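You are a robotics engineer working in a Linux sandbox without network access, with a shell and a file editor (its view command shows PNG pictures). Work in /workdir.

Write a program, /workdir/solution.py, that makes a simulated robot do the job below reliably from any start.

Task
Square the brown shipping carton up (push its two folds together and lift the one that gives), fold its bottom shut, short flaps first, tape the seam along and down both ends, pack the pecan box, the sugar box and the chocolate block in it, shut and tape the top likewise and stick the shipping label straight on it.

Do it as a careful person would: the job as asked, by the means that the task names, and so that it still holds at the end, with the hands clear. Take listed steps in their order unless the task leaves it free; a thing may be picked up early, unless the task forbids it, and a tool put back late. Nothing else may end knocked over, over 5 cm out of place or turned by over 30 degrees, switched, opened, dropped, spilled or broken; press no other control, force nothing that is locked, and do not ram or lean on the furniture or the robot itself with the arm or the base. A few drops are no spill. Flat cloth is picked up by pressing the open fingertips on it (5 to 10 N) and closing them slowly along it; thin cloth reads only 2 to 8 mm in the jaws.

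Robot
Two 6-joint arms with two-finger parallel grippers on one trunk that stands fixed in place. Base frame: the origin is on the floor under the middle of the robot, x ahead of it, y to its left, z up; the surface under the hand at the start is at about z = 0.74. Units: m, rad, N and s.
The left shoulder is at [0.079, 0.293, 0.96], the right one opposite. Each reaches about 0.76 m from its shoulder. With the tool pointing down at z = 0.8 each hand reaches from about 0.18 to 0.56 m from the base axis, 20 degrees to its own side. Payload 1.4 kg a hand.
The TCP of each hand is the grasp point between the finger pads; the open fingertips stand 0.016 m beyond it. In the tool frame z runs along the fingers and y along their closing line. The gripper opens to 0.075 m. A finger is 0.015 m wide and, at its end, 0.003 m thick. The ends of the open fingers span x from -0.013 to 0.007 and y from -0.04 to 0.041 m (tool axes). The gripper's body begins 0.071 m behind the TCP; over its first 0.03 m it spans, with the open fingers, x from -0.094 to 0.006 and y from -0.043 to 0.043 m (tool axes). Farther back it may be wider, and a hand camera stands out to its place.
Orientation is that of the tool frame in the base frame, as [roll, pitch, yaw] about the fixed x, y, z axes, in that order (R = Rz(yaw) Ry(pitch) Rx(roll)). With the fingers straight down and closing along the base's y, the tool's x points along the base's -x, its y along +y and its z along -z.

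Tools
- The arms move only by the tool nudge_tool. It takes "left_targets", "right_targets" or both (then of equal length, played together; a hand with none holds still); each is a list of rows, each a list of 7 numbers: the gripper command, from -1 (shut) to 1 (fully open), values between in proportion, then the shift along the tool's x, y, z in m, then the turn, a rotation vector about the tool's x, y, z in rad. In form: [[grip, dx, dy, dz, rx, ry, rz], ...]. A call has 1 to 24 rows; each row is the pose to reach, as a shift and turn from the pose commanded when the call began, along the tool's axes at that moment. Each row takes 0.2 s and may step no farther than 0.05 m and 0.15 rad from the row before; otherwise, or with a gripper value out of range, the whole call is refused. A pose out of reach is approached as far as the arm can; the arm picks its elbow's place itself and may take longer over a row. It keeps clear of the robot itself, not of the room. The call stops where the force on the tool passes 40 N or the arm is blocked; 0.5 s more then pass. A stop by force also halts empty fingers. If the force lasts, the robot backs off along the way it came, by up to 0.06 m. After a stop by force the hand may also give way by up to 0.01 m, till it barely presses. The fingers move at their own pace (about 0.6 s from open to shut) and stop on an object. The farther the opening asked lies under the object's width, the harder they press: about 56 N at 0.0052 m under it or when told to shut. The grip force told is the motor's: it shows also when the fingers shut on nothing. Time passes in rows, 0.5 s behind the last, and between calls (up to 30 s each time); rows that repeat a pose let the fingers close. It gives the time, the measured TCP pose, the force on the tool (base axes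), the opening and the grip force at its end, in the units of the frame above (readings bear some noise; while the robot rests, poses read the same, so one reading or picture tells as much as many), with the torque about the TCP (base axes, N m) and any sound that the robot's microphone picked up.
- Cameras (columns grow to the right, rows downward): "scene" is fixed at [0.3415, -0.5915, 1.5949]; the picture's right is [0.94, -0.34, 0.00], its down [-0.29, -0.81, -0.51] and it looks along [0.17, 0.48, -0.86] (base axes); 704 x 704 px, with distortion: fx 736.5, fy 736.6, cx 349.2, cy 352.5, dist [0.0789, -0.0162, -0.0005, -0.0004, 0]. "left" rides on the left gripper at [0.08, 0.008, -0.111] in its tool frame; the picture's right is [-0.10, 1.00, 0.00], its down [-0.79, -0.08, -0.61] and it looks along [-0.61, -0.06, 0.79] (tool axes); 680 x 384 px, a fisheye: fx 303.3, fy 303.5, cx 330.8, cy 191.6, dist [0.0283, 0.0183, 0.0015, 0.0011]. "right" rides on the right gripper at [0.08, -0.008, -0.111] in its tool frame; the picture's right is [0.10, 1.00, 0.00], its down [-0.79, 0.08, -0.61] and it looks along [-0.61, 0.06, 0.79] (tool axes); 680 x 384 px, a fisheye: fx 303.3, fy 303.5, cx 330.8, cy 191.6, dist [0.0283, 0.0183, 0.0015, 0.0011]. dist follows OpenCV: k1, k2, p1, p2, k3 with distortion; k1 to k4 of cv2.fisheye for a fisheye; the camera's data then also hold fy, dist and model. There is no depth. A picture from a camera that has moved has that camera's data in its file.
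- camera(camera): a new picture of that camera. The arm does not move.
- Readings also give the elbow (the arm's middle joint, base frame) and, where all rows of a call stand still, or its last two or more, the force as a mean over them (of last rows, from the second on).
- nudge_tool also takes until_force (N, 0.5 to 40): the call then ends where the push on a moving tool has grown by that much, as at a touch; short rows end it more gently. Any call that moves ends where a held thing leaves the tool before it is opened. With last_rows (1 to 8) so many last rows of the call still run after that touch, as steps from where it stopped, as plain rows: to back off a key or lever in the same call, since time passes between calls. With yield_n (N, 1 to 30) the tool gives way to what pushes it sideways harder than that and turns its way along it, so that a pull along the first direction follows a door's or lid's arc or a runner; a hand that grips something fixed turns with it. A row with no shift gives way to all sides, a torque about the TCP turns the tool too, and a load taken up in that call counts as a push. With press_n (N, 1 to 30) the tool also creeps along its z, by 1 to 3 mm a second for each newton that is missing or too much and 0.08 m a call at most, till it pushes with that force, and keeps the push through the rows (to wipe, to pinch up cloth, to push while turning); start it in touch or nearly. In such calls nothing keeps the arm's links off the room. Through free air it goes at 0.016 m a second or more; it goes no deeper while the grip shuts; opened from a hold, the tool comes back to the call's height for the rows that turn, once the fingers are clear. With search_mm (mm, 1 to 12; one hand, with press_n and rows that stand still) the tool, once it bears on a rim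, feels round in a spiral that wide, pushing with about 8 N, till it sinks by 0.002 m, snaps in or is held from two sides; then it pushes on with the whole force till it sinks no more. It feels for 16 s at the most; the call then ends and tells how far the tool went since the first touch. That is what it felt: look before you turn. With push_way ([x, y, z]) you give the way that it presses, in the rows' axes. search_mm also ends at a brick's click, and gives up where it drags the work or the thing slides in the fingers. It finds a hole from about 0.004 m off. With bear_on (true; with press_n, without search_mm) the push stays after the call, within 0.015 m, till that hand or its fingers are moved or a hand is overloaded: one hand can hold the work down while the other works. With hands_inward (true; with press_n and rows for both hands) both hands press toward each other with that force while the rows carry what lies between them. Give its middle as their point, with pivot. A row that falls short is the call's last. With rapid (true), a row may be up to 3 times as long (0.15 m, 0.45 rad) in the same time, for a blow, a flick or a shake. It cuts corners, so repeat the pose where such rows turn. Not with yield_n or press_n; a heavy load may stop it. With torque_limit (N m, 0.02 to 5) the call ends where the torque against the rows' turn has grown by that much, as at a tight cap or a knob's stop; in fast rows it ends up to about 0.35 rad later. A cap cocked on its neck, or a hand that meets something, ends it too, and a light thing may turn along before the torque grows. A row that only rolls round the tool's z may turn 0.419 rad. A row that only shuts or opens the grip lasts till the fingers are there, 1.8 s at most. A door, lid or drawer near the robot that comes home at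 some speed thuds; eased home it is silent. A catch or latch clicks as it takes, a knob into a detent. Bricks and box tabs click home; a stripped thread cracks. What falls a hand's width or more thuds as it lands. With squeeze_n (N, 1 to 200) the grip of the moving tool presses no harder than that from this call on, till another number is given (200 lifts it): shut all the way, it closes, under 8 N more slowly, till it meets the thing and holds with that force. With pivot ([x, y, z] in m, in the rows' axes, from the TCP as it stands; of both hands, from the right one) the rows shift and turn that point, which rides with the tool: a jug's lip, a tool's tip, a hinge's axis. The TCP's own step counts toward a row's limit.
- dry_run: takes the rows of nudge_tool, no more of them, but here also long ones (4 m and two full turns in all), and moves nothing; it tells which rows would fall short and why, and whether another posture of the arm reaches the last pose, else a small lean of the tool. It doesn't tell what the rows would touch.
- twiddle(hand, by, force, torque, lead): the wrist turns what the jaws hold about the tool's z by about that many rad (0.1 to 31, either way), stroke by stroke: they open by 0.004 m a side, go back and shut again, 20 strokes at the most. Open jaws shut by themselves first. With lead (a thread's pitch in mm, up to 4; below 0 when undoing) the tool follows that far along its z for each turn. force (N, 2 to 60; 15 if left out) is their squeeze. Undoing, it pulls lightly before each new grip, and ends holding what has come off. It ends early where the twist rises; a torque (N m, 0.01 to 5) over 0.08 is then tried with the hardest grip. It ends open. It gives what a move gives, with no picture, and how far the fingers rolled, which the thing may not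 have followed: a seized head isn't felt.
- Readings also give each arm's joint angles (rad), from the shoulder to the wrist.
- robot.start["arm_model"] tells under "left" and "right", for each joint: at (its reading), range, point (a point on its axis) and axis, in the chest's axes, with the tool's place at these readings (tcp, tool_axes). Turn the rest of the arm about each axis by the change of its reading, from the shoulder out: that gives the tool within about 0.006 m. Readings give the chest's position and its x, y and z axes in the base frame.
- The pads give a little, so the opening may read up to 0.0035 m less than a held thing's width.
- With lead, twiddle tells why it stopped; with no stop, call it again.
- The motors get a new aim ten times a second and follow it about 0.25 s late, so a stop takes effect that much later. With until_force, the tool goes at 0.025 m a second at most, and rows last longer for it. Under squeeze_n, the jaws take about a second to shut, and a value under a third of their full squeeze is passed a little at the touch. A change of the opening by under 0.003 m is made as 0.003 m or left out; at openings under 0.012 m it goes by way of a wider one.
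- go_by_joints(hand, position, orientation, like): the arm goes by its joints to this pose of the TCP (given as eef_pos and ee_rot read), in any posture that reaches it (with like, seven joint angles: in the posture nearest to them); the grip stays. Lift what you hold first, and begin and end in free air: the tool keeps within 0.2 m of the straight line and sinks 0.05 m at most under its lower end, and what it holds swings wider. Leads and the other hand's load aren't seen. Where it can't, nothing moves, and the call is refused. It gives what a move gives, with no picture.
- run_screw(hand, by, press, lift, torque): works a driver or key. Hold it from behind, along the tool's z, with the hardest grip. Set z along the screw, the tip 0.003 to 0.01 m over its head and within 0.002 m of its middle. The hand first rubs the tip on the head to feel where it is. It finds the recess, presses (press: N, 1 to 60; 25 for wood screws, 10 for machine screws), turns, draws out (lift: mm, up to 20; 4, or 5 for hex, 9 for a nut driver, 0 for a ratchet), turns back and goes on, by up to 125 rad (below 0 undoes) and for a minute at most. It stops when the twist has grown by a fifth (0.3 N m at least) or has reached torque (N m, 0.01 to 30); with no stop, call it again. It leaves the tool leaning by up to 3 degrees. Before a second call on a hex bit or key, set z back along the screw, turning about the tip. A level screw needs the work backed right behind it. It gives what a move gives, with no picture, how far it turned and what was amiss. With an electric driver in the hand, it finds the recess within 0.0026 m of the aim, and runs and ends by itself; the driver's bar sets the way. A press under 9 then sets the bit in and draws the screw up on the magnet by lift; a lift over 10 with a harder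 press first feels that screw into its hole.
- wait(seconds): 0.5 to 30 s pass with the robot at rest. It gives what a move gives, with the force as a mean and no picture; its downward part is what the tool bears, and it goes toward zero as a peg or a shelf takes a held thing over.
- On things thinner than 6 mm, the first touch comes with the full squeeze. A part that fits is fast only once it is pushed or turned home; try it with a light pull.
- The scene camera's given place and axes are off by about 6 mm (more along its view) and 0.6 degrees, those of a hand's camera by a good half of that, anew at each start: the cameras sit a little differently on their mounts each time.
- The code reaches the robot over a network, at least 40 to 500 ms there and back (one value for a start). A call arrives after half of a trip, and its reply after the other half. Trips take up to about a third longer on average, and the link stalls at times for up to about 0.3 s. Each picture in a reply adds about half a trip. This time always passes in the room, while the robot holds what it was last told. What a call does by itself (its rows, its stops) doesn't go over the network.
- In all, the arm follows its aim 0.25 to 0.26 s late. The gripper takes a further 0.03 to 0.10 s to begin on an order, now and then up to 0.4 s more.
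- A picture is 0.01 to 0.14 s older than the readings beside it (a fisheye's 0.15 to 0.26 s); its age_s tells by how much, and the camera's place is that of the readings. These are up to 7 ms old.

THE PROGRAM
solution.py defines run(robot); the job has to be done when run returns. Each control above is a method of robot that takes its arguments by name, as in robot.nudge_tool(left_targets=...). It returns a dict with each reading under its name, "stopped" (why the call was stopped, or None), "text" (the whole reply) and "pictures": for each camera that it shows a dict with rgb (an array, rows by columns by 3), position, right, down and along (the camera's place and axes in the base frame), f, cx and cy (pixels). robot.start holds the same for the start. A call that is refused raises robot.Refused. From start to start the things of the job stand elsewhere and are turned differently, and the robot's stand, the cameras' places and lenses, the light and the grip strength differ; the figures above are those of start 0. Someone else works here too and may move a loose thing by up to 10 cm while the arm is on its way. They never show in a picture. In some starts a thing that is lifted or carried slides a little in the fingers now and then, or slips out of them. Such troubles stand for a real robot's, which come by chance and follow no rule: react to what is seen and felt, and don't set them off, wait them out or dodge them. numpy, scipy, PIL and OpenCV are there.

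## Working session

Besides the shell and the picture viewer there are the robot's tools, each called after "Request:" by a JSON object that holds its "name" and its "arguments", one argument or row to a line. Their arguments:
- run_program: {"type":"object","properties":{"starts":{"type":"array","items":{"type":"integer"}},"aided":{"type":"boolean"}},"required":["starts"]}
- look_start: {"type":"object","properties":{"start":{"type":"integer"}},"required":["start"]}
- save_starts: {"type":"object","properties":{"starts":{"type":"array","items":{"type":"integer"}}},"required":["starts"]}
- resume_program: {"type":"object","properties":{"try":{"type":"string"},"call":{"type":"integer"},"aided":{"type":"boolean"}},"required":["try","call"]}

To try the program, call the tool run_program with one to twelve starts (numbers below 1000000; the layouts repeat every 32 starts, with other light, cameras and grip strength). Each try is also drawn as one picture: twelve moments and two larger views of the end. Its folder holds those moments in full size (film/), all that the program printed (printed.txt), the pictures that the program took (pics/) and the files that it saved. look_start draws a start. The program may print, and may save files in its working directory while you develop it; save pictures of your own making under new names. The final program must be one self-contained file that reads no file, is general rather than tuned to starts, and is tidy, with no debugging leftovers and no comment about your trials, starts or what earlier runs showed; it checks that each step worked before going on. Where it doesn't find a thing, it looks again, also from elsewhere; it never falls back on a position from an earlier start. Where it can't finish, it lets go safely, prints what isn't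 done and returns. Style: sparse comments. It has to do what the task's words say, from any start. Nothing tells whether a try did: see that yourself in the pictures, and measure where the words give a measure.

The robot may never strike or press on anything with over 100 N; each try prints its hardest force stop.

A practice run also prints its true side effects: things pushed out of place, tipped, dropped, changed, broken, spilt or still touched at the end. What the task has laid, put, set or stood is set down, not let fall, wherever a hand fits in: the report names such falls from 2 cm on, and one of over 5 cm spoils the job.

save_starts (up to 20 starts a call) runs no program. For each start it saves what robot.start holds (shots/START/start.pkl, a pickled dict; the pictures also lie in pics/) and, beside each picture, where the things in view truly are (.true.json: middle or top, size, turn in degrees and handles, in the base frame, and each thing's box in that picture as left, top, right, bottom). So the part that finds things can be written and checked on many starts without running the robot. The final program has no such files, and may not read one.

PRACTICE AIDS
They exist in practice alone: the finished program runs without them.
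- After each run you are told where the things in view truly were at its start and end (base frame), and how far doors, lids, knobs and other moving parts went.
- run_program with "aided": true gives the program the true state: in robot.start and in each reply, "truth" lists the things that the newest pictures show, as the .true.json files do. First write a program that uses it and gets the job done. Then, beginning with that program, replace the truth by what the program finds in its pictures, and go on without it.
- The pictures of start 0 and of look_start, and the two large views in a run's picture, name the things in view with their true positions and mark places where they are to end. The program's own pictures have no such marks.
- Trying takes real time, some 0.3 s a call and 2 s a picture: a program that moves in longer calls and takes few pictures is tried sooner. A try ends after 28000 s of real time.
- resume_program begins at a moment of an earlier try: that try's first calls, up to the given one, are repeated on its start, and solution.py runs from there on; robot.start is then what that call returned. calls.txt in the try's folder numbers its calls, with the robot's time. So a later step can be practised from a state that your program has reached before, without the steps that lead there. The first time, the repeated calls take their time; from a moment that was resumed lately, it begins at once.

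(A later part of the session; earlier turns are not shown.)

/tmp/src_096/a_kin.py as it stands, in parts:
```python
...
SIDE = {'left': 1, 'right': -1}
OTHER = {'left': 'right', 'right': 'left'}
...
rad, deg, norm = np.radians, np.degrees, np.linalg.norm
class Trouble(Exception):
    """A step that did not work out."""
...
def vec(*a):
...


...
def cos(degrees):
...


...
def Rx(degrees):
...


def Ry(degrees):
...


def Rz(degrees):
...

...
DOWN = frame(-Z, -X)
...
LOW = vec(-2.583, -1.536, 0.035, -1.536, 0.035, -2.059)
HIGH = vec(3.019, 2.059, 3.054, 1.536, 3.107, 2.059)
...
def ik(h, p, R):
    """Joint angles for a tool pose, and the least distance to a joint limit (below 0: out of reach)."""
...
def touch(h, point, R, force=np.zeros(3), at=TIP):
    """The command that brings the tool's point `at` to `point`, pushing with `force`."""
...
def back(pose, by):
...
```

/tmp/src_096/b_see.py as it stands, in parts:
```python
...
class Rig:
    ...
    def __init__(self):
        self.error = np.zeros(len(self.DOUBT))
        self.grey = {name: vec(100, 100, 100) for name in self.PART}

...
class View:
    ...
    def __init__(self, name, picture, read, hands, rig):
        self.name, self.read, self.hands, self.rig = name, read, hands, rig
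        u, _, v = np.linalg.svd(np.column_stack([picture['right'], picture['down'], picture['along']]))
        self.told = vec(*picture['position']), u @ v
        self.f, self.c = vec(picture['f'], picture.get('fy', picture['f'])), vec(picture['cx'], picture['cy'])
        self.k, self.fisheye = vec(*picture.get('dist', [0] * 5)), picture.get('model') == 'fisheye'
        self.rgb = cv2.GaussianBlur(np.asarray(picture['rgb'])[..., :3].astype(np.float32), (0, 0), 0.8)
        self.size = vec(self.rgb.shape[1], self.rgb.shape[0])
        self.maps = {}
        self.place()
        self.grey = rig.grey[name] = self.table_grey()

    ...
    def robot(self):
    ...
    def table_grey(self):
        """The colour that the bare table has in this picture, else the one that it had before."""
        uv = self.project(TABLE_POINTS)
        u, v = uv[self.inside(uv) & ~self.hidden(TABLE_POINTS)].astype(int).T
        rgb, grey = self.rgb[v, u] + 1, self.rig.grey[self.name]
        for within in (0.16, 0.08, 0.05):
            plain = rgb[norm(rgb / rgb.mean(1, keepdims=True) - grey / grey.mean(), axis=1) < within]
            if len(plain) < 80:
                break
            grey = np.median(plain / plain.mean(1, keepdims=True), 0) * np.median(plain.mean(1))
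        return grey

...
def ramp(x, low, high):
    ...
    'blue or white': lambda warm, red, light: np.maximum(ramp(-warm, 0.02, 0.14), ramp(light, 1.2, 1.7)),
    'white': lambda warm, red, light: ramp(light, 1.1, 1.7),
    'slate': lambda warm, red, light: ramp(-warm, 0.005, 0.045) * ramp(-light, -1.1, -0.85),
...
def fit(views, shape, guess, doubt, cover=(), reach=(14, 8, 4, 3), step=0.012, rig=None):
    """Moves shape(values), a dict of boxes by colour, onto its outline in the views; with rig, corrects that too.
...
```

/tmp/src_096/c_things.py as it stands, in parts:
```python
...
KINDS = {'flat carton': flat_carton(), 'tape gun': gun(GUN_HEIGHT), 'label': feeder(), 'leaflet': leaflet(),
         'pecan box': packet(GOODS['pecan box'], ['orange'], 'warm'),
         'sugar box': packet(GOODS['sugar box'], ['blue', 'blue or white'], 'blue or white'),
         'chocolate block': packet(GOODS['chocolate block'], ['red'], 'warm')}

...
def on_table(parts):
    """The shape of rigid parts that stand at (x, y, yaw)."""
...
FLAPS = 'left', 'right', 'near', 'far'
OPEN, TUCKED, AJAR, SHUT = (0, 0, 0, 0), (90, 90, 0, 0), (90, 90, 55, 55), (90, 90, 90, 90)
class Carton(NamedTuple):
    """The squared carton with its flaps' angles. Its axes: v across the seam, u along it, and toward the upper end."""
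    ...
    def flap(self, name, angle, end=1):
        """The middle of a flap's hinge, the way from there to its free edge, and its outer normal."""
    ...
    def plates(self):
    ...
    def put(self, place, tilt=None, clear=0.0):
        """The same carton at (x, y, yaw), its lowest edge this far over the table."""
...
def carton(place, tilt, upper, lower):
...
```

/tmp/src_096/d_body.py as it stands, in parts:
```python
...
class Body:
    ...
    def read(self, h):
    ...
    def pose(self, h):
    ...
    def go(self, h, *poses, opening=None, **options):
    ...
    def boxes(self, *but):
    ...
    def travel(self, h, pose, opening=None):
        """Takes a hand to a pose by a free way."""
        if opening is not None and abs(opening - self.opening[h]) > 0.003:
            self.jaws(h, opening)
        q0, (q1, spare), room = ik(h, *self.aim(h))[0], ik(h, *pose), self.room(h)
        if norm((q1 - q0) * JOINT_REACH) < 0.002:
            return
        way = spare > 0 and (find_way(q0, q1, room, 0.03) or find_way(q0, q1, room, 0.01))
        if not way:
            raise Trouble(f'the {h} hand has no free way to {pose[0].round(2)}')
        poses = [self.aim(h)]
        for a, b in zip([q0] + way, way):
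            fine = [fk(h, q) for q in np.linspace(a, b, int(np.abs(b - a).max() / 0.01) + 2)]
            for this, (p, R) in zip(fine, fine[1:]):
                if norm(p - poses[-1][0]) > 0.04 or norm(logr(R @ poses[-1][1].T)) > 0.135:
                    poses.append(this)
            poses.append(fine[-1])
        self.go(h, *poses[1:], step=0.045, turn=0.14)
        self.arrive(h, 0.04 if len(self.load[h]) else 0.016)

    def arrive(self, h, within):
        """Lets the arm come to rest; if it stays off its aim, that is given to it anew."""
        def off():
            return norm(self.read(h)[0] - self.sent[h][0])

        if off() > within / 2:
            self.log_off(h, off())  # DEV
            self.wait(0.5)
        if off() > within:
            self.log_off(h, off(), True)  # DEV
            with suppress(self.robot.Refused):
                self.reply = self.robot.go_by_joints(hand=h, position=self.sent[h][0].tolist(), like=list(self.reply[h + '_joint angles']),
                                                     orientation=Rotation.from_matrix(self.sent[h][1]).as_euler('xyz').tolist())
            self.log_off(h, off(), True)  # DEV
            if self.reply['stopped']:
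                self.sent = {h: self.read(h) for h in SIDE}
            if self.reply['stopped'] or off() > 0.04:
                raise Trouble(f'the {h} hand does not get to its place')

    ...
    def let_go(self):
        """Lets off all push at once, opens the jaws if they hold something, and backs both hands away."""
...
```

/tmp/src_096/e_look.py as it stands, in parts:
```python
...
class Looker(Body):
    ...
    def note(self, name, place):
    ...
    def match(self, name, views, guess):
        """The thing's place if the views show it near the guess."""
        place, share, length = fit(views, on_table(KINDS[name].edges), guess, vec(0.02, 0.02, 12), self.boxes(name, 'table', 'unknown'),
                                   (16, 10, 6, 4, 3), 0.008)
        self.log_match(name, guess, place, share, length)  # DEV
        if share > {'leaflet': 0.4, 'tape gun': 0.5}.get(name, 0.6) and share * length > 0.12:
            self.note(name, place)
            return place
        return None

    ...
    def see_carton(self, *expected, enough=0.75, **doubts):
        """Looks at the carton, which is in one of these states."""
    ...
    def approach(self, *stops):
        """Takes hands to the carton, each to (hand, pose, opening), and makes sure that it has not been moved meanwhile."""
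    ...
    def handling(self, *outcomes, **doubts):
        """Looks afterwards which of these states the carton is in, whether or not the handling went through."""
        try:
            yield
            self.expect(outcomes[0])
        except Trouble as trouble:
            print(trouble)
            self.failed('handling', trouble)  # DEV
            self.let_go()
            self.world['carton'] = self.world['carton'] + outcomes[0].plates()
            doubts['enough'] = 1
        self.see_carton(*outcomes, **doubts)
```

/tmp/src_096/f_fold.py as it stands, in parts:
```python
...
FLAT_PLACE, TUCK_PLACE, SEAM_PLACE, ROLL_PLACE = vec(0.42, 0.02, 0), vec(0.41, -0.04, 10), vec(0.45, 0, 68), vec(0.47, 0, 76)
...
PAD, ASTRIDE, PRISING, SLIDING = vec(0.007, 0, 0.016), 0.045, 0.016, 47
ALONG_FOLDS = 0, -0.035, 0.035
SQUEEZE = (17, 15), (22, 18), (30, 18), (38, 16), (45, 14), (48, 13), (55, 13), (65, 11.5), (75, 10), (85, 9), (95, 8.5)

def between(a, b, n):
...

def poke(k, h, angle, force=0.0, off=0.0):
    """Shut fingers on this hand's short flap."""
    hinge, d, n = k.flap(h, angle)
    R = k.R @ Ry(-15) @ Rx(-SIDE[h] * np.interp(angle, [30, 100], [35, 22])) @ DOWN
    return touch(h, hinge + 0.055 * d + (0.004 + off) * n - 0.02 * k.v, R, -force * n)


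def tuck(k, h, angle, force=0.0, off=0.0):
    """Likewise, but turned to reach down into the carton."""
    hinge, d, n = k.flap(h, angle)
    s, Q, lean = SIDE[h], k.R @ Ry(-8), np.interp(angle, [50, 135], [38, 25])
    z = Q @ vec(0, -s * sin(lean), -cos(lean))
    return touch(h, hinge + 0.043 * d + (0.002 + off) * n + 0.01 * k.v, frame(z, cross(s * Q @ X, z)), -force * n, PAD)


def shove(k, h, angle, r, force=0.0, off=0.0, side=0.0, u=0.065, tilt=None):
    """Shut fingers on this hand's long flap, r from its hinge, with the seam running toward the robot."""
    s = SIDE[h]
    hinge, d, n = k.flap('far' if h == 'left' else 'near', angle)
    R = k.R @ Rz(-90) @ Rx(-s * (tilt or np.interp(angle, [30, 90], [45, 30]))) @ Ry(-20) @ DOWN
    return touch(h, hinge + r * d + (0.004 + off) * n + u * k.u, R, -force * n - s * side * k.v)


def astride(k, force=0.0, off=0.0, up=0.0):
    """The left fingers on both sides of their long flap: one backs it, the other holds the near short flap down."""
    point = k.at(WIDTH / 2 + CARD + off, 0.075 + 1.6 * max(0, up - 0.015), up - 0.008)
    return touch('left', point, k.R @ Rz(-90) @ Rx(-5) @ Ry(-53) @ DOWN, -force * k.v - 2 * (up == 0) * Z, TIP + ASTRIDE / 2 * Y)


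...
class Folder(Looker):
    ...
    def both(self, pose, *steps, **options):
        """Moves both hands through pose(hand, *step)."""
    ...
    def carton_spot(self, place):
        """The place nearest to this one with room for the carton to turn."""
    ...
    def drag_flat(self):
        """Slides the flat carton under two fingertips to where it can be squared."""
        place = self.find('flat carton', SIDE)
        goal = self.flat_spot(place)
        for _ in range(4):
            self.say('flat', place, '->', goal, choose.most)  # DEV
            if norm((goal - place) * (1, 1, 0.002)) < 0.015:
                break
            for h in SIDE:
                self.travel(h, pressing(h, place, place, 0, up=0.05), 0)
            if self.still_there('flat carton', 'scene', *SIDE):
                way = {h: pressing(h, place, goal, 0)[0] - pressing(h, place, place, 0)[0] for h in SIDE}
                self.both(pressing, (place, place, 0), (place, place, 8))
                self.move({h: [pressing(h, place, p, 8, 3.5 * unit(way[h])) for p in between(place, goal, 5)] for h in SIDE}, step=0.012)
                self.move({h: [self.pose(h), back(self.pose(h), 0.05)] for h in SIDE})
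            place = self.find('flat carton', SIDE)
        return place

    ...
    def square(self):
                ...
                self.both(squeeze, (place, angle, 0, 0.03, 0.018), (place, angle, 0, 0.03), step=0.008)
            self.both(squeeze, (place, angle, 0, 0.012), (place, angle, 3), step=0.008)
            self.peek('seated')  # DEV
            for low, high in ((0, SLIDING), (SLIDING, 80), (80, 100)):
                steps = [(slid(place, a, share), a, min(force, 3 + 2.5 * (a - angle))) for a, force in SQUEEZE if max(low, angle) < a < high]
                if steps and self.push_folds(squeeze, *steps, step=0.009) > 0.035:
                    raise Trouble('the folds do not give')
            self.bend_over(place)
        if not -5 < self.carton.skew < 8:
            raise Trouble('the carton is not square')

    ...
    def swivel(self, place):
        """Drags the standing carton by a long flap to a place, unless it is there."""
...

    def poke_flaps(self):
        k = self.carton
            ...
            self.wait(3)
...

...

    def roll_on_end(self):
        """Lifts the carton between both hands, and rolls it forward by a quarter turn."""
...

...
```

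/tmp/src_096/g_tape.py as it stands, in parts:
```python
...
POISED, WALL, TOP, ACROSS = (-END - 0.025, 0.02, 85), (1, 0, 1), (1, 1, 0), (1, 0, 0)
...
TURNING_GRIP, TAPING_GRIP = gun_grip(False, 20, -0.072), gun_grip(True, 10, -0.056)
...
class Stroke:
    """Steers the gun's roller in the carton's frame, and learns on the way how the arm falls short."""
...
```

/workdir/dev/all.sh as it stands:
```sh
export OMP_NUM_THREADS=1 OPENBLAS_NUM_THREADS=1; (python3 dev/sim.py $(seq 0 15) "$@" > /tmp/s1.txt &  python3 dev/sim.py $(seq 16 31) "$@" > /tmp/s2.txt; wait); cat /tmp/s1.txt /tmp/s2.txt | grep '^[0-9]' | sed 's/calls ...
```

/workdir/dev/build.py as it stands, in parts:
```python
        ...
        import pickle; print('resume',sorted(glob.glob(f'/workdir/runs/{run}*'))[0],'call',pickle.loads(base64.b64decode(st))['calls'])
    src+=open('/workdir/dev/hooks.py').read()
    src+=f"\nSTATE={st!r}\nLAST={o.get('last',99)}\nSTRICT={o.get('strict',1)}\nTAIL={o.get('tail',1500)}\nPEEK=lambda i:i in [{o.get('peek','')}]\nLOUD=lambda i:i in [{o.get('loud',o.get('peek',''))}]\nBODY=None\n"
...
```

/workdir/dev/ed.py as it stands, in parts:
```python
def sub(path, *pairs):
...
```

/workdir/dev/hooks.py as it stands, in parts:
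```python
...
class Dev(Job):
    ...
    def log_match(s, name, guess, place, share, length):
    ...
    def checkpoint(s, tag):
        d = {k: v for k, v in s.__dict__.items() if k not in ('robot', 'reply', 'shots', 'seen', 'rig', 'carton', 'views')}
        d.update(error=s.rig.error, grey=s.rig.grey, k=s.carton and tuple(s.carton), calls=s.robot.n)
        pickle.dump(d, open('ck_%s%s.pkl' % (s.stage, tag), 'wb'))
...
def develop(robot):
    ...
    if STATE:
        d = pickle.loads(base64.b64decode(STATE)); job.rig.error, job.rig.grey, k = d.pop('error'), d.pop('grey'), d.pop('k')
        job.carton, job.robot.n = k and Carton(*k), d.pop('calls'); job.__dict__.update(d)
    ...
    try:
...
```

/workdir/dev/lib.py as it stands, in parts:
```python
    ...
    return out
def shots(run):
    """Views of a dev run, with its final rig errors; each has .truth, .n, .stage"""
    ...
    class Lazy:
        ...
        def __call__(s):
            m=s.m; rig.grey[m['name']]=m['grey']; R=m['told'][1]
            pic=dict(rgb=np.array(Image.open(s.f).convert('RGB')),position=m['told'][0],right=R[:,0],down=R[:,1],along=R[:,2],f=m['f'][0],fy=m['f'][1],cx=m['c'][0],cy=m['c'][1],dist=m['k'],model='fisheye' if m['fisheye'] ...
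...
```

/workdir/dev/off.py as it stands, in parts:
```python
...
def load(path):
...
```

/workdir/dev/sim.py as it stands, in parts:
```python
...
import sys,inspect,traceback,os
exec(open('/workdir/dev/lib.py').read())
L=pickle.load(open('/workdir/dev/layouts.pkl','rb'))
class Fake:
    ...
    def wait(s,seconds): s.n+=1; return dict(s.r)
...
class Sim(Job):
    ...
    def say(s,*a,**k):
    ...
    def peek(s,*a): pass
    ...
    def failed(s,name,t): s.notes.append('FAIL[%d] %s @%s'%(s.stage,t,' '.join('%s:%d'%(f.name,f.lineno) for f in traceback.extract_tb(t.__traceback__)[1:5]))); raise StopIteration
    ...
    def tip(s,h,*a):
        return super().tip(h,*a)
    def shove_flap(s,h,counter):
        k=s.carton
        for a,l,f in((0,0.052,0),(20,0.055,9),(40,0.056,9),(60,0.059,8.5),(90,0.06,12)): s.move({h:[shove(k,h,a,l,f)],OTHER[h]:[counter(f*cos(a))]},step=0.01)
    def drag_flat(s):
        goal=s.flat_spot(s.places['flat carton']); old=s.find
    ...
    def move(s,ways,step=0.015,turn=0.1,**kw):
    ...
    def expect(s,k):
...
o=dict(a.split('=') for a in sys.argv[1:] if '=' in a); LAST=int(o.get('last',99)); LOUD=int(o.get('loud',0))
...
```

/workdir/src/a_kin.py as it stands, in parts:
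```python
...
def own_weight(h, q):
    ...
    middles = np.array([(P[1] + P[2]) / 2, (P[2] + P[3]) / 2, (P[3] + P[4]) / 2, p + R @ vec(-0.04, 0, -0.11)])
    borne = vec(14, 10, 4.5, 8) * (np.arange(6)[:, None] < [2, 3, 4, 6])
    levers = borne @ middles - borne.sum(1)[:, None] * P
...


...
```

View /tmp/a.png

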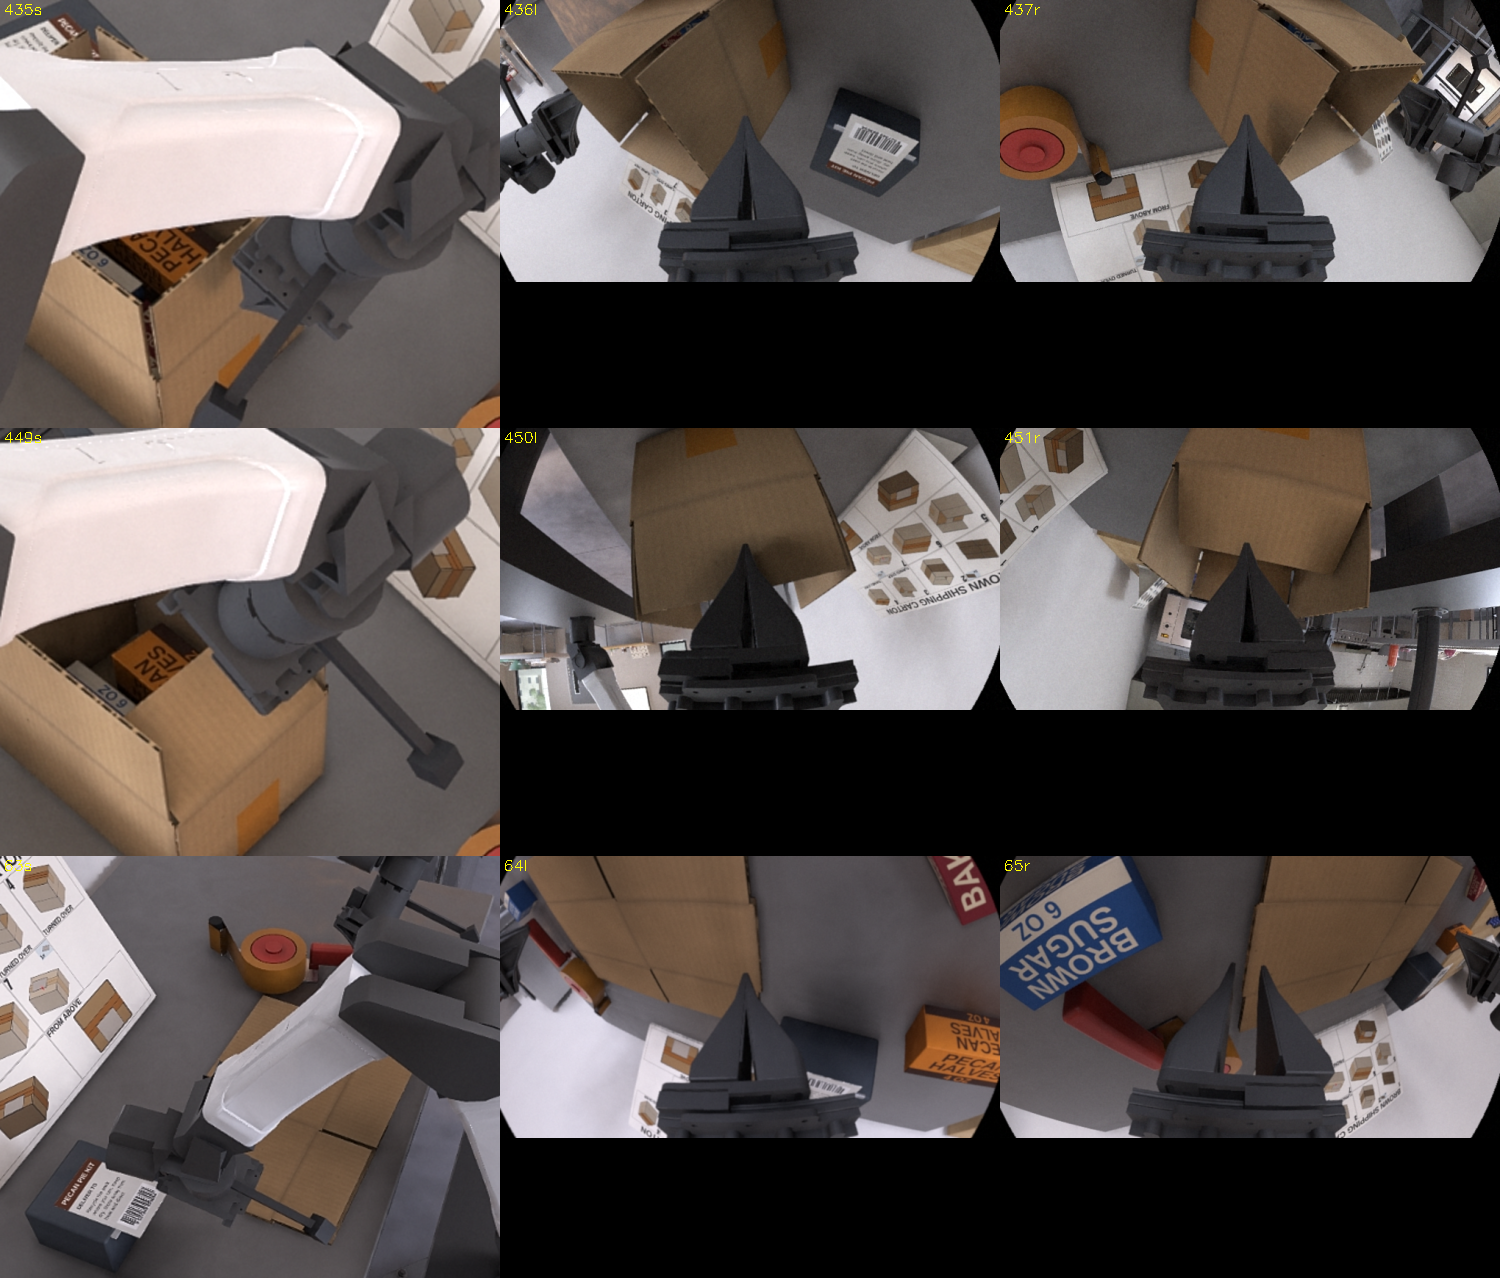

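```bash
cd /workdir; cat dev/ed.py; python3 - <<'E'
exec(open('dev/ed.py').read())
between('src/f_fold.py','def poke(k, h','def tuck(k, h','''def poke(k, h, angle, force=0.0, facing=0.0, off=0.0, r=0.056):
    """Shut fingers on this hand's short flap, r from its hinge; they push square to a flap at the angle facing."""
    hinge, d, n = k.flap(h, angle)
    R = k.R @ Ry(-15) @ Rx(-SIDE[h] * np.interp(angle, [30, 100], [35, 22])) @ DOWN
    return touch(h, hinge + r * d + (0.004 + off) * n - 0.02 * k.v, R, -force * k.flap(h, facing)[2])


''')
between('src/f_fold.py','def shove(k, h','def astride(','''def shove(k, h, angle, force=0.0, facing=90.0, off=0.0, ahead=np.zeros(3), r=None, u=0.065, tilt=None):
    """Shut fingers on this hand's long flap, with the seam running toward the robot."""
    hinge, d, n = k.flap(LONG_FLAP[h], angle)
    R = k.R @ Rz(-90) @ Rx(-SIDE[h] * (tilt or np.interp(angle, [30, 90], [45, 30]))) @ Ry(-20) @ DOWN
    point = hinge + (r or np.interp(angle, [0, 70], [0.054, 0.06])) * d + (0.004 + off) * n + u * k.u
    return touch(h, point, R, ahead - force * k.flap(LONG_FLAP[h], facing)[2])


def folded_to(k, name, tip):
    """The angle to which a fingertip at this point has taken a flap; nil if it has slid down to the hinge."""
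    hinge, up, out = k.flap(name, 0)
    inward, high = (hinge - tip) @ out, (tip - hinge) @ up
    return max(0, deg(np.arctan2(inward, high))) if np.hypot(inward, high) > 0.022 else 0


''')
sub('src/f_fold.py',("ALONG_FOLDS = 0, -0.035, 0.035\n","ALONG_FOLDS = 0, -0.03, 0.03\nLONG_FLAP = {'left': 'far', 'right': 'near'}\n"),
("if not -5 < self.carton.skew < 8:","if not -2.5 < self.carton.skew < 8:"))
between('src/f_fold.py','    def poke_flaps(self):','    def roll_on_end(','''    def press_flap(self, h, name, pose, counter):
        """Pushes a flap down, always a little ahead of where it has got to, while the other hand holds against that."""
        k, other, extra = self.carton, OTHER[h], 0
        out, rest, full = k.flap(name, 0)[2], max(0, k.upper[FLAPS.index(name)]), 5.5 if name in SIDE else 8.5
        angle = np.clip(rest - 10, 0, 45)
        self.move({h: [pose(k, h, angle)], other: [counter(0)]}, step=0.01)
        start = self.tip(other)
        for _ in range(14):
            now = k._replace(c=k.c + min(0, (self.tip(other) - start) @ out) * out)
            reached = min(angle + 5, folded_to(now, name, self.tip(h)))
            self.say('shoved %d %d' % (angle, reached), 'r', norm(((self.tip(h) - now.flap(name, 0)[0]) @ k.R)[[int(name in SIDE), 2]]), 'slid', norm(now.c - k.c), extra, quiet=True)  # DEV
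            if angle == 90 and reached > 72:
                self.move({h: [pose(now, h, 90, full + 4, 90)], other: [counter(0)]}, step=0.01)
                upper = tuple(55 if flap == name else old for flap, old in zip(FLAPS, k.upper))
                return self.expect(now._replace(upper=upper))
            extra = min(6, extra + 3) if reached < angle - 18 else extra * (reached < 55)
            if extra: self.peek('stiff')  # DEV
            angle = min(90, reached + 24)
            force = full * ramp(angle, rest, 24 + 1.25 * rest) + extra
            self.move({h: [pose(now, h, angle, force, reached)], other: [counter(force * cos(reached + 10))]}, step=0.01)
        raise Trouble('a flap does not go down')

    def note_flaps(self, before, tips):
        """The short flaps spring back by some 45 degrees from where the fingertips have taken them."""
        k = self.carton
        angles = [np.clip(folded_to(k, h, tips[h]) - 45, old, 90) if tips else old for h, old in zip(SIDE, before.upper)]
        self.say('flaps', np.round(angles))  # DEV
        self.expect(k._replace(upper=(*angles, *k.upper[2:])))

    def poke_flaps(self):
        k, tips = self.carton, {}
        with self.handling(k._replace(upper=(50, 50, 0, 0), skew=0.0), k, flaps=(15, 15, 3, 3)):
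            self.approach(*((h, poke(k, h, 0, off=0.03), 0) for h in SIDE))
            self.both(partial(poke, k), (5, 1), (10, 2.5), (20, 4), (35, 4.5, 12), (65, 4.5, 45), (95, 4, 85), step=0.012)
            self.wait(3)
            self.peek('poked')  # DEV
            tips = {h: self.tip(h) for h in SIDE}
            self.both(partial(poke, k), (70,), (45, 0, 0, 0.01), (20, 0, 0, 0.04))
        self.note_flaps(k, tips)

    def poke_flap(self, h):
        """Folds the one short flap that still stands, with the other hand behind the opposite wall."""
        k, other = self.carton, OTHER[h]
        with self.handling():
            self.approach((h, poke(k, h, 0, off=0.03), 0), (other, poke(k, other, 0, off=0.03, r=-0.012), 0))
            self.press_flap(h, h, poke, partial(poke, k, other, 0, r=-0.012))
            self.wait(3)
            self.move({h: [poke(self.carton, h, 70), poke(self.carton, h, 35, off=0.03)], other: [poke(k, other, 0, off=0.04, r=0.01)]})

    def tuck_flaps(self):
        k, angles, tips = self.carton, dict.fromkeys(SIDE, 138), {}
        with self.handling(k._replace(upper=TUCKED), k, flaps=(10, 10, 3, 3)):
            self.approach(*((h, tuck(k, h, 45, off=0.035), 0) for h in SIDE))
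            self.both(partial(tuck, k), (50,), (90, 4), (115, 5), (138, 6), step=0.012)
            for _ in range(3):
                angles = {h: min(165, angles[h] + 0.8 * (147 - max(110, folded_to(k, h, self.tip(h, PAD))))) for h in SIDE}
                self.move({h: [tuck(k, h, angles[h], 6)] for h in SIDE}, step=0.008)
            self.wait(15)
            self.peek('tucked %d %d' % tuple(angles.values()))  # DEV
            tips = {h: self.tip(h, PAD) for h in SIDE}
            self.both(partial(tuck, k), (110,), (80,), (50, 0, 0.03))
        self.note_flaps(k, tips)

    def fold_short(self):
        """Folds both short flaps in, so far that they stay level once they have sprung back."""
        self.swivel(self.carton_spot(TUCK_PLACE))
        if max(self.carton.upper[:2]) < 30:
            self.poke_flaps()
        for h, angle in zip(SIDE, self.carton.upper):
            if angle < 30:
                self.poke_flap(h)
        if min(self.carton.upper[:2]) > 30:
            self.tuck_flaps()
        if min(self.carton.upper[:2]) < 70:
            raise Trouble('a short flap has not stayed down')

    def fold_long(self):
        """Folds the long flaps down one by one, each against the other hand, and lets them spring half open."""
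        k = self.carton
        with self.handling(flaps=(1, 1, 10, 10)):
            self.approach(('left', astride(k, off=0.02, up=0.05), ASTRIDE))
            self.go('left', astride(k, off=0.02, up=0.025), astride(k, off=0.01))
            self.travel('right', shove(k, 'right', 0, off=0.03), 0)
            self.press_flap('right', 'near', shove, partial(astride, k))
            k = self.carton
            self.go('left', astride(k, off=0.02), astride(k, off=0.02, up=0.05))
            self.travel('left', shove(k, 'left', 0, off=0.03), 0)
            self.press_flap('left', 'far', shove, lambda force: shove(k, 'right', 90, 10 + 0.8 * force, ahead=0.7 * force * k.v))
            self.wait(12)
            self.both(partial(shove, self.carton), (70,), (45, 0, 0, 0.015))
        if min(self.carton.upper[2:]) < 40:
            raise Trouble('a long flap is not folded')

''')
between('src/e_look.py','        """Looks afterwards which of these states','        self.see_carton(*outcomes, **doubts)','''        """Looks afterwards which of these states the carton is in (else the one last expected), even if the handling failed."""
        try:
            yield
            self.expect(outcomes[0] if outcomes else self.carton)
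        except Trouble as trouble:
            print(trouble)
            self.failed('handling', trouble)  # DEV
            self.let_go()
            self.world['carton'] = self.world['carton'] + [plate for k in outcomes[:1] for plate in k.plates()]
            doubts['enough'] = 1
''')
sub('src/e_look.py',("self.see_carton(*outcomes, **doubts)","self.see_carton(*(outcomes or [self.carton]), **doubts)"))
between('src/e_look.py','        place, share, length = fit(views, on_table(KINDS[name].edges)','            self.note(name, place)\n            return place','''        fits = []
        for x, y in ((0, 0), (0, 0.012), (0, -0.012), (0.012, 0), (-0.012, 0)):
            fits.append(fit(views, on_table(KINDS[name].edges), guess + Rz(guess[2]) @ vec(x, y, 0), vec(0.02, 0.02, 12),
                            self.boxes(name, 'table', 'unknown'), (16, 10, 6, 4, 3), 0.008))
            if fits[-1][1] > 0.75 or fits[0][1] < 0.25:
                break
        place, share, length = max(fits, key=lambda found: found[1])
        self.log_match(name, guess, place, share, length)  # DEV
        if share > {'leaflet': 0.4, 'tape gun': 0.5}.get(name, 0.55) and share * length > 0.1:
''')
sub('src/b_see.py',("self.grey = {name: vec(100, 100, 100) for name in self.PART}","self.greys = {name: [vec(100, 100, 100)] for name in self.PART}"),
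("self.grey = rig.grey[name] = self.table_grey()","self.grey = self.table_grey()\n        rig.greys[name].append(self.grey)"),
("else the one that it had before","else the one that it mostly has"),
("self.rgb[v, u] + 1, self.rig.grey[self.name]","self.rgb[v, u] + 1, np.median(self.rig.greys[self.name], 0)"),
("    'white': lambda","    'warm or white': lambda warm, red, light: np.maximum(ramp(warm, 0.01, 0.15), ramp(light, 1.2, 1.6)),\n    'white': lambda"))
sub('src/c_things.py',("['red'], 'warm')","['red'], 'warm or white')"))
sub('src/d_body.py',("0.04 if len(self.load[h]) else 0.016","0.07 if len(self.load[h]) else 0.016"),("off() > 0.04:","off() > within + 0.025:"))
sub('src/x_job.py',("range(4)","range(6)"))
sub('dev/hooks.py',("grey=s.rig.grey, k=","grey=s.rig.greys, k="),("job.rig.error, job.rig.grey, k = d.pop('error'), d.pop('grey'), d.pop('k')","job.rig.error, grey, k = d.pop('error'), d.pop('grey'), d.pop('k'); job.rig.greys = {n: g if isinstance(g, list) else [g] for n, g in grey.items()}"))
sub('dev/lib.py',("rig.grey[m['name']]=m['grey']; ","KEEP or rig.greys.update({m['name']:[np.median([x['grey'] for x in S if x['name']==m['name']][:15],0)]}); "),("def shots(run):","KEEP=False\ndef shots(run):"))
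between('dev/sim.py','    def shove_flap','    def drag_flat','''    def press_flap(s,h,name,pose,counter):
        k=s.carton; f=5.5 if name in SIDE else 8.5
        for a,x in((0,0),(24,f),(41,f),(58,f),(75,f),(90,f+4)): s.move({h:[pose(k,h,a,x,max(0,a-24))],OTHER[h]:[counter(x*cos(a-14))]},step=0.01)
        s.expect(k._replace(upper=tuple(55 if n==name else o for n,o in zip(FLAPS,k.upper))))
    def note_flaps(s,before,tips):
        if before.upper[0]<30 and o.get('one'): s.expect(s.carton._replace(upper=(0,0,0,0)))
''')
E
cat > dev/v2.py <<'E'
exec(open('/workdir/dev/lib.py').read())
KEEP=True
for r in (13,19):
    S,rig=shots('096_start%d'%r); G={c:[] for c in ('scene','left','right')}
    for s in S[:300]: G[s.name].append(s().grey)
    for c in G:
        g=np.array(G[c]); w=(g[:,0]-g[:,2])/g.sum(1)
        print(r,c[0],'light %d..%d'%(g.mean(1).min(),g.mean(1).max()),'max %d'%(w.max()*1e3),(w[np.linspace(0,len(w)-1,26).astype(int)]*1e3).round().astype(int))
E
python3 dev/v2.py; cat > dev/v3.py <<'E'
exec(open('/workdir/dev/lib.py').read())
d=pickle.load(open('/workdir/runs/096_start8/ck_4held.pkl','rb')); k=Carton(*d['k']); print(k.place)
for yaw in (60,68,72,75,80):
  for tilt in (85,80):
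    s=Stroke(None,k.put(vec(*k.place[:2],yaw)),TAPING_GRIP); q,m=ik('right',*s.pose(*POISED[:2],tilt)); print(yaw,tilt,q,m)
print(LOW,HIGH)
E
python3 dev/v3.py
```

```text
def sub(path, *pairs):
    path='/workdir/'+path; s=open(path).read()
    for a,b in pairs:
        assert s.count(a)==1,(path,a[:60],s.count(a))
        s=s.replace(a,b)
    open(path,'w').write(s)
def between(path,a,b,new):
    path='/workdir/'+path; s=open(path).read(); i=s.index(a); j=s.index(b,i) if b else len(s); open(path,'w').write(s[:i]+new+s[j:])
13 s light 62..74 max 58 [48 49 52 56 55 57 57 48 51 51 50 59 53 50 51 53 51 51 50 53 52 52 51 52 50 52]
13 l light 53..90 max 85 [55 43 37 43 61 59 57 63 59 67 67 68 59 59 64 69 66 58 60 59 67 72 69 61 59 69]
13 r light 85..107 max 59 [32 37 27 24 22 25 32 38 33 36 43 43 35 35 30 34 44 42 38 32 32 43 32 42 44 42]
19 s light 95..109 max 29 [21 21 17 20 26 26 26 27 22 23 27 24 24 24 26 24 24 24 22 27 30 29 30 28 30 29]
19 l light 71..150 max 76 [17 10 19 14 18 11 13 12 34 42 52 26  9 10 22 10 11 11 21 11 44 44 15 50 56 45]
19 r light 66..96 max 32 [10  8 11  8  4 17 13 18 19 21 17  8 21 23 25 23  7 26 24  8 21 16 19 17 17 16]
[ 0.4656  0.0051 74.9349]
60 85 [ 0.1876  0.5146  1.0157  0.1545  0.7325 -0.2943] 0.36809668883213686
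60 80 [ 0.2215  0.4262  1.1541  0.0826  0.7818 -0.3681] 0.5143894536127225
68 85 [ 0.1973  0.718   0.6646  0.3536  0.6036 -0.3515] 0.1007680289827534
68 80 [ 0.2241  0.5806  0.9032  0.2256  0.6457 -0.4218] 0.26590361538550933
72 85 [ 0.2047  0.9294  0.2615  0.5788  0.542  -0.387 ] -0.014705845913021695
72 80 [ 0.2282  0.6799  0.7291  0.3306  0.5807 -0.4545] 0.13839243002174706
75 85 [ 0.2114  0.9385  0.2618  0.5936  0.497  -0.4207] -0.014699356286760876
75 80 [ 0.2325  0.7829  0.5385  0.4448  0.5331 -0.4826] 0.042289433737932605
80 85 [ 0.2242  0.9518  0.2621  0.6304  0.424  -0.4875] -0.014688872771279601
80 80 [ 0.2416  0.933   0.2619  0.6213  0.4561 -0.5419] -0.014695812836204566
[-2.583 -1.536  0.035 -1.536  0.035 -2.059] [3.019 2.059 3.054 1.536 3.107 2.059]
```

```bash
cd /workdir; wc -l src/*.py dev/*.py; grep -n "shove(\|poke(" src/*.py dev/*.py
```

```text
   217 src/a_kin.py
   278 src/b_see.py
   136 src/c_things.py
   242 src/d_body.py
   173 src/e_look.py
   433 src/f_fold.py
   332 src/g_tape.py
   135 src/h_pack.py
   124 src/i_label.py
    42 src/x_job.py
    70 dev/aid.py
    14 dev/b1.py
    33 dev/b2.py
    16 dev/b3.py
    29 dev/b4.py
    20 dev/b5.py
    17 dev/b6.py
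   160 dev/box.py
    14 dev/build.py
    51 dev/cam.py
    27 dev/e1.py
    50 dev/e10.py
    42 dev/e11.py
    36 dev/e12.py
    19 dev/e13.py
    47 dev/e14.py
    50 dev/e15.py
    57 dev/e16.py
    13 dev/e17.py
    22 dev/e18.py
    14 dev/e19.py
    19 dev/e2.py
    22 dev/e20.py
    17 dev/e21.py
    20 dev/e22.py
    23 dev/e23.py
    17 dev/e24.py
    54 dev/e25.py
    31 dev/e26.py
    84 dev/e27.py
    13 dev/e28.py
    35 dev/e3.py
    15 dev/e4.py
    38 dev/e5.py
    37 dev/e6.py
    59 dev/e7.py
     3 dev/e8.py
    26 dev/e9.py
     8 dev/ed.py
    36 dev/fake.py
     9 dev/gz.py
   136 dev/hooks.py
    17 dev/jumps.py
    80 dev/kin.py
    52 dev/lib.py
    16 dev/lib0.py
    12 dev/log.py
     8 dev/mk.py
    22 dev/mont.py
   105 dev/mot.py
    28 dev/off.py
    10 dev/pic.py
    19 dev/pk.py
   102 dev/plan.py
    94 dev/sim.py
    33 dev/tp.py
    10 dev/v1.py
     8 dev/v2.py
     6 dev/v3.py
  4237 total
src/f_fold.py:83:def poke(k, h, angle, force=0.0, facing=0.0, off=0.0, r=0.056):
src/f_fold.py:98:def shove(k, h, angle, force=0.0, facing=90.0, off=0.0, ahead=np.zeros(3), r=None, u=0.065, tilt=None):
src/f_fold.py:339:            self.approach(*((h, poke(k, h, 0, off=0.03), 0) for h in SIDE))
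src/f_fold.py:351:            self.approach((h, poke(k, h, 0, off=0.03), 0), (other, poke(k, other, 0, off=0.03, r=-0.012), 0))
src/f_fold.py:354:            self.move({h: [poke(self.carton, h, 70), poke(self.carton, h, 35, off=0.03)], other: [poke(k, other, 0, off=0.04, r=0.01)]})
src/f_fold.py:389:            self.travel('right', shove(k, 'right', 0, off=0.03), 0)
src/f_fold.py:393:            self.travel('left', shove(k, 'left', 0, off=0.03), 0)
src/f_fold.py:394:            self.press_flap('left', 'far', shove, lambda force: shove(k, 'right', 90, 10 + 0.8 * force, ahead=0.7 * force * k.v))
src/g_tape.py:33:    return shove(k, 'left', 90, 0.025, force, off, u=0.02, tilt=40)
dev/b1.py:3:    for h in SIDE: s.travel(h, poke(k, h, 0, off=0.03), 0)
dev/box.py:99:def poke(k, h, angle, force=0, off=0, v=-0.02):
dev/box.py:108:def shove(k, h, angle, force=0, off=0, u=0, tilt=None, r=0.055, side=0):
dev/e13.py:6:        gaps(b,h,[poke(k,h,a) for a in (0,45,95)],('carton flap left','carton flap right'),0.0)
dev/e13.py:8:        b.jaws(h,-1); b.travel(h,*poke(k,h,0,off=0.03))
dev/e14.py:20:        gaps(b,h,[shove(k,h,a) for a in (0,45,90)],('carton flap',),0.0)
dev/e14.py:21:        b.jaws(h,-1); b.travel(h,*shove(k,h,0,off=0.03))
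dev/e14.py:26:    b.move(right=shove(k,'right',90,8,u=-0.07,tilt=45,r=0.045),left=span(k,0.03,8,0.03),step=0.008); state(b,'aside'); report(b,'aside')
dev/e15.py:24:        b.jaws(h,-1); b.travel(h,*shove(k,h,0,off=0.03))
dev/e15.py:30:    b.move(right=shove(k,'right',90,8,u=-0.07,tilt=45,r=0.045),left=span(k,0.03,8,0.03),step=0.008); state(b,'aside'); report(b,'aside')
dev/e16.py:13:        b.jaws(h,-1); b.travel(h,*shove(k,h,0,off=0.03,r=r))
dev/e16.py:16:        b.move(right=shove(k,'right',a,r=0.06/np.cos(rad(a)),side=f),left=shove(k,'left',f,r=0.035,side=f),step=0.015); state(b,f); t=report(b,'  ')
dev/e16.py:21:        b.move(right=shove(k,'right',a,f,r=r),left=shove(k,'left',c,c,r=0.035),step=0.015); state(b,a); t=report(b,'  ')
dev/e16.py:24:    b.go('left',shove(k,'left',0,off=0.01,r=0.035),shove(k,'left',0,off=0.01,r=0.062),step=0.015)
dev/e16.py:28:        b.move(left=shove(k,'left',a,r=0.06/np.cos(rad(a)),side=f),right=shove(k,'right',90,17,r=0.06,side=min(5,0.7*f)),step=0.015); state(b,f); t=report(b,'  ')
dev/e16.py:33:        b.move(left=shove(k,'left',a,f,r=r),right=shove(k,'right',90,15 if a<80 else 8,r=0.06,side=0.7*c),step=0.015); state(b,a); t=report(b,'  ')
dev/e16.py:37:    b.move(right=shove(k,'right',90,8,u=-0.07,tilt=45,r=0.045),left=span(k,0.03,8,0.03),step=0.008); state(b,'aside'); report(b,'aside')
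dev/e18.py:14:    b.go('left',span(k,0.04,0,z=0.015),(*span(k,0.06,0,v=0.05,z=0.03),-1),shove(k,'left',90,off=0.02,r=0.025,tilt=40,u=0.02),shove(k,'left',90,15,r=0.025,tilt=40,u=0.02),step=0.015)
dev/e26.py:7:        b.jaws(h,-1,squeeze_n=200); b.travel(h,*poke(k,h,0,off=0.03))
dev/e26.py:21:        b.jaws(h,-1); b.travel(h,*shove(k,h,0,off=0.03,r=r))
dev/e26.py:24:        b.move(right=shove(k,'right',a,r=0.06/np.cos(rad(a)),side=f),left=shove(k,'left',f,r=0.035,side=f),step=0.015); t=report(b,f)
dev/e26.py:29:        b.move(right=shove(k,'right',a,f,r=r),left=shove(k,'left',c,c,r=0.035),step=0.015); t=report(b,a)
dev/e27.py:60:        b.jaws(h,-1,squeeze_n=200); b.travel(h,*poke(k,h,0,off=0.03))
dev/e27.py:74:        b.jaws(h,-1); b.travel(h,*shove(k,h,0,off=0.03,r=r))
dev/e27.py:77:        b.move(right=shove(k,'right',a,r=0.06/np.cos(rad(a)),side=f),left=shove(k,'left',f,r=0.035,side=f),step=0.015); t=report(b,f)
dev/e27.py:82:        b.move(right=shove(k,'right',a,f,r=r),left=shove(k,'left',c,c,r=0.035),step=0.015); t=report(b,a)
```

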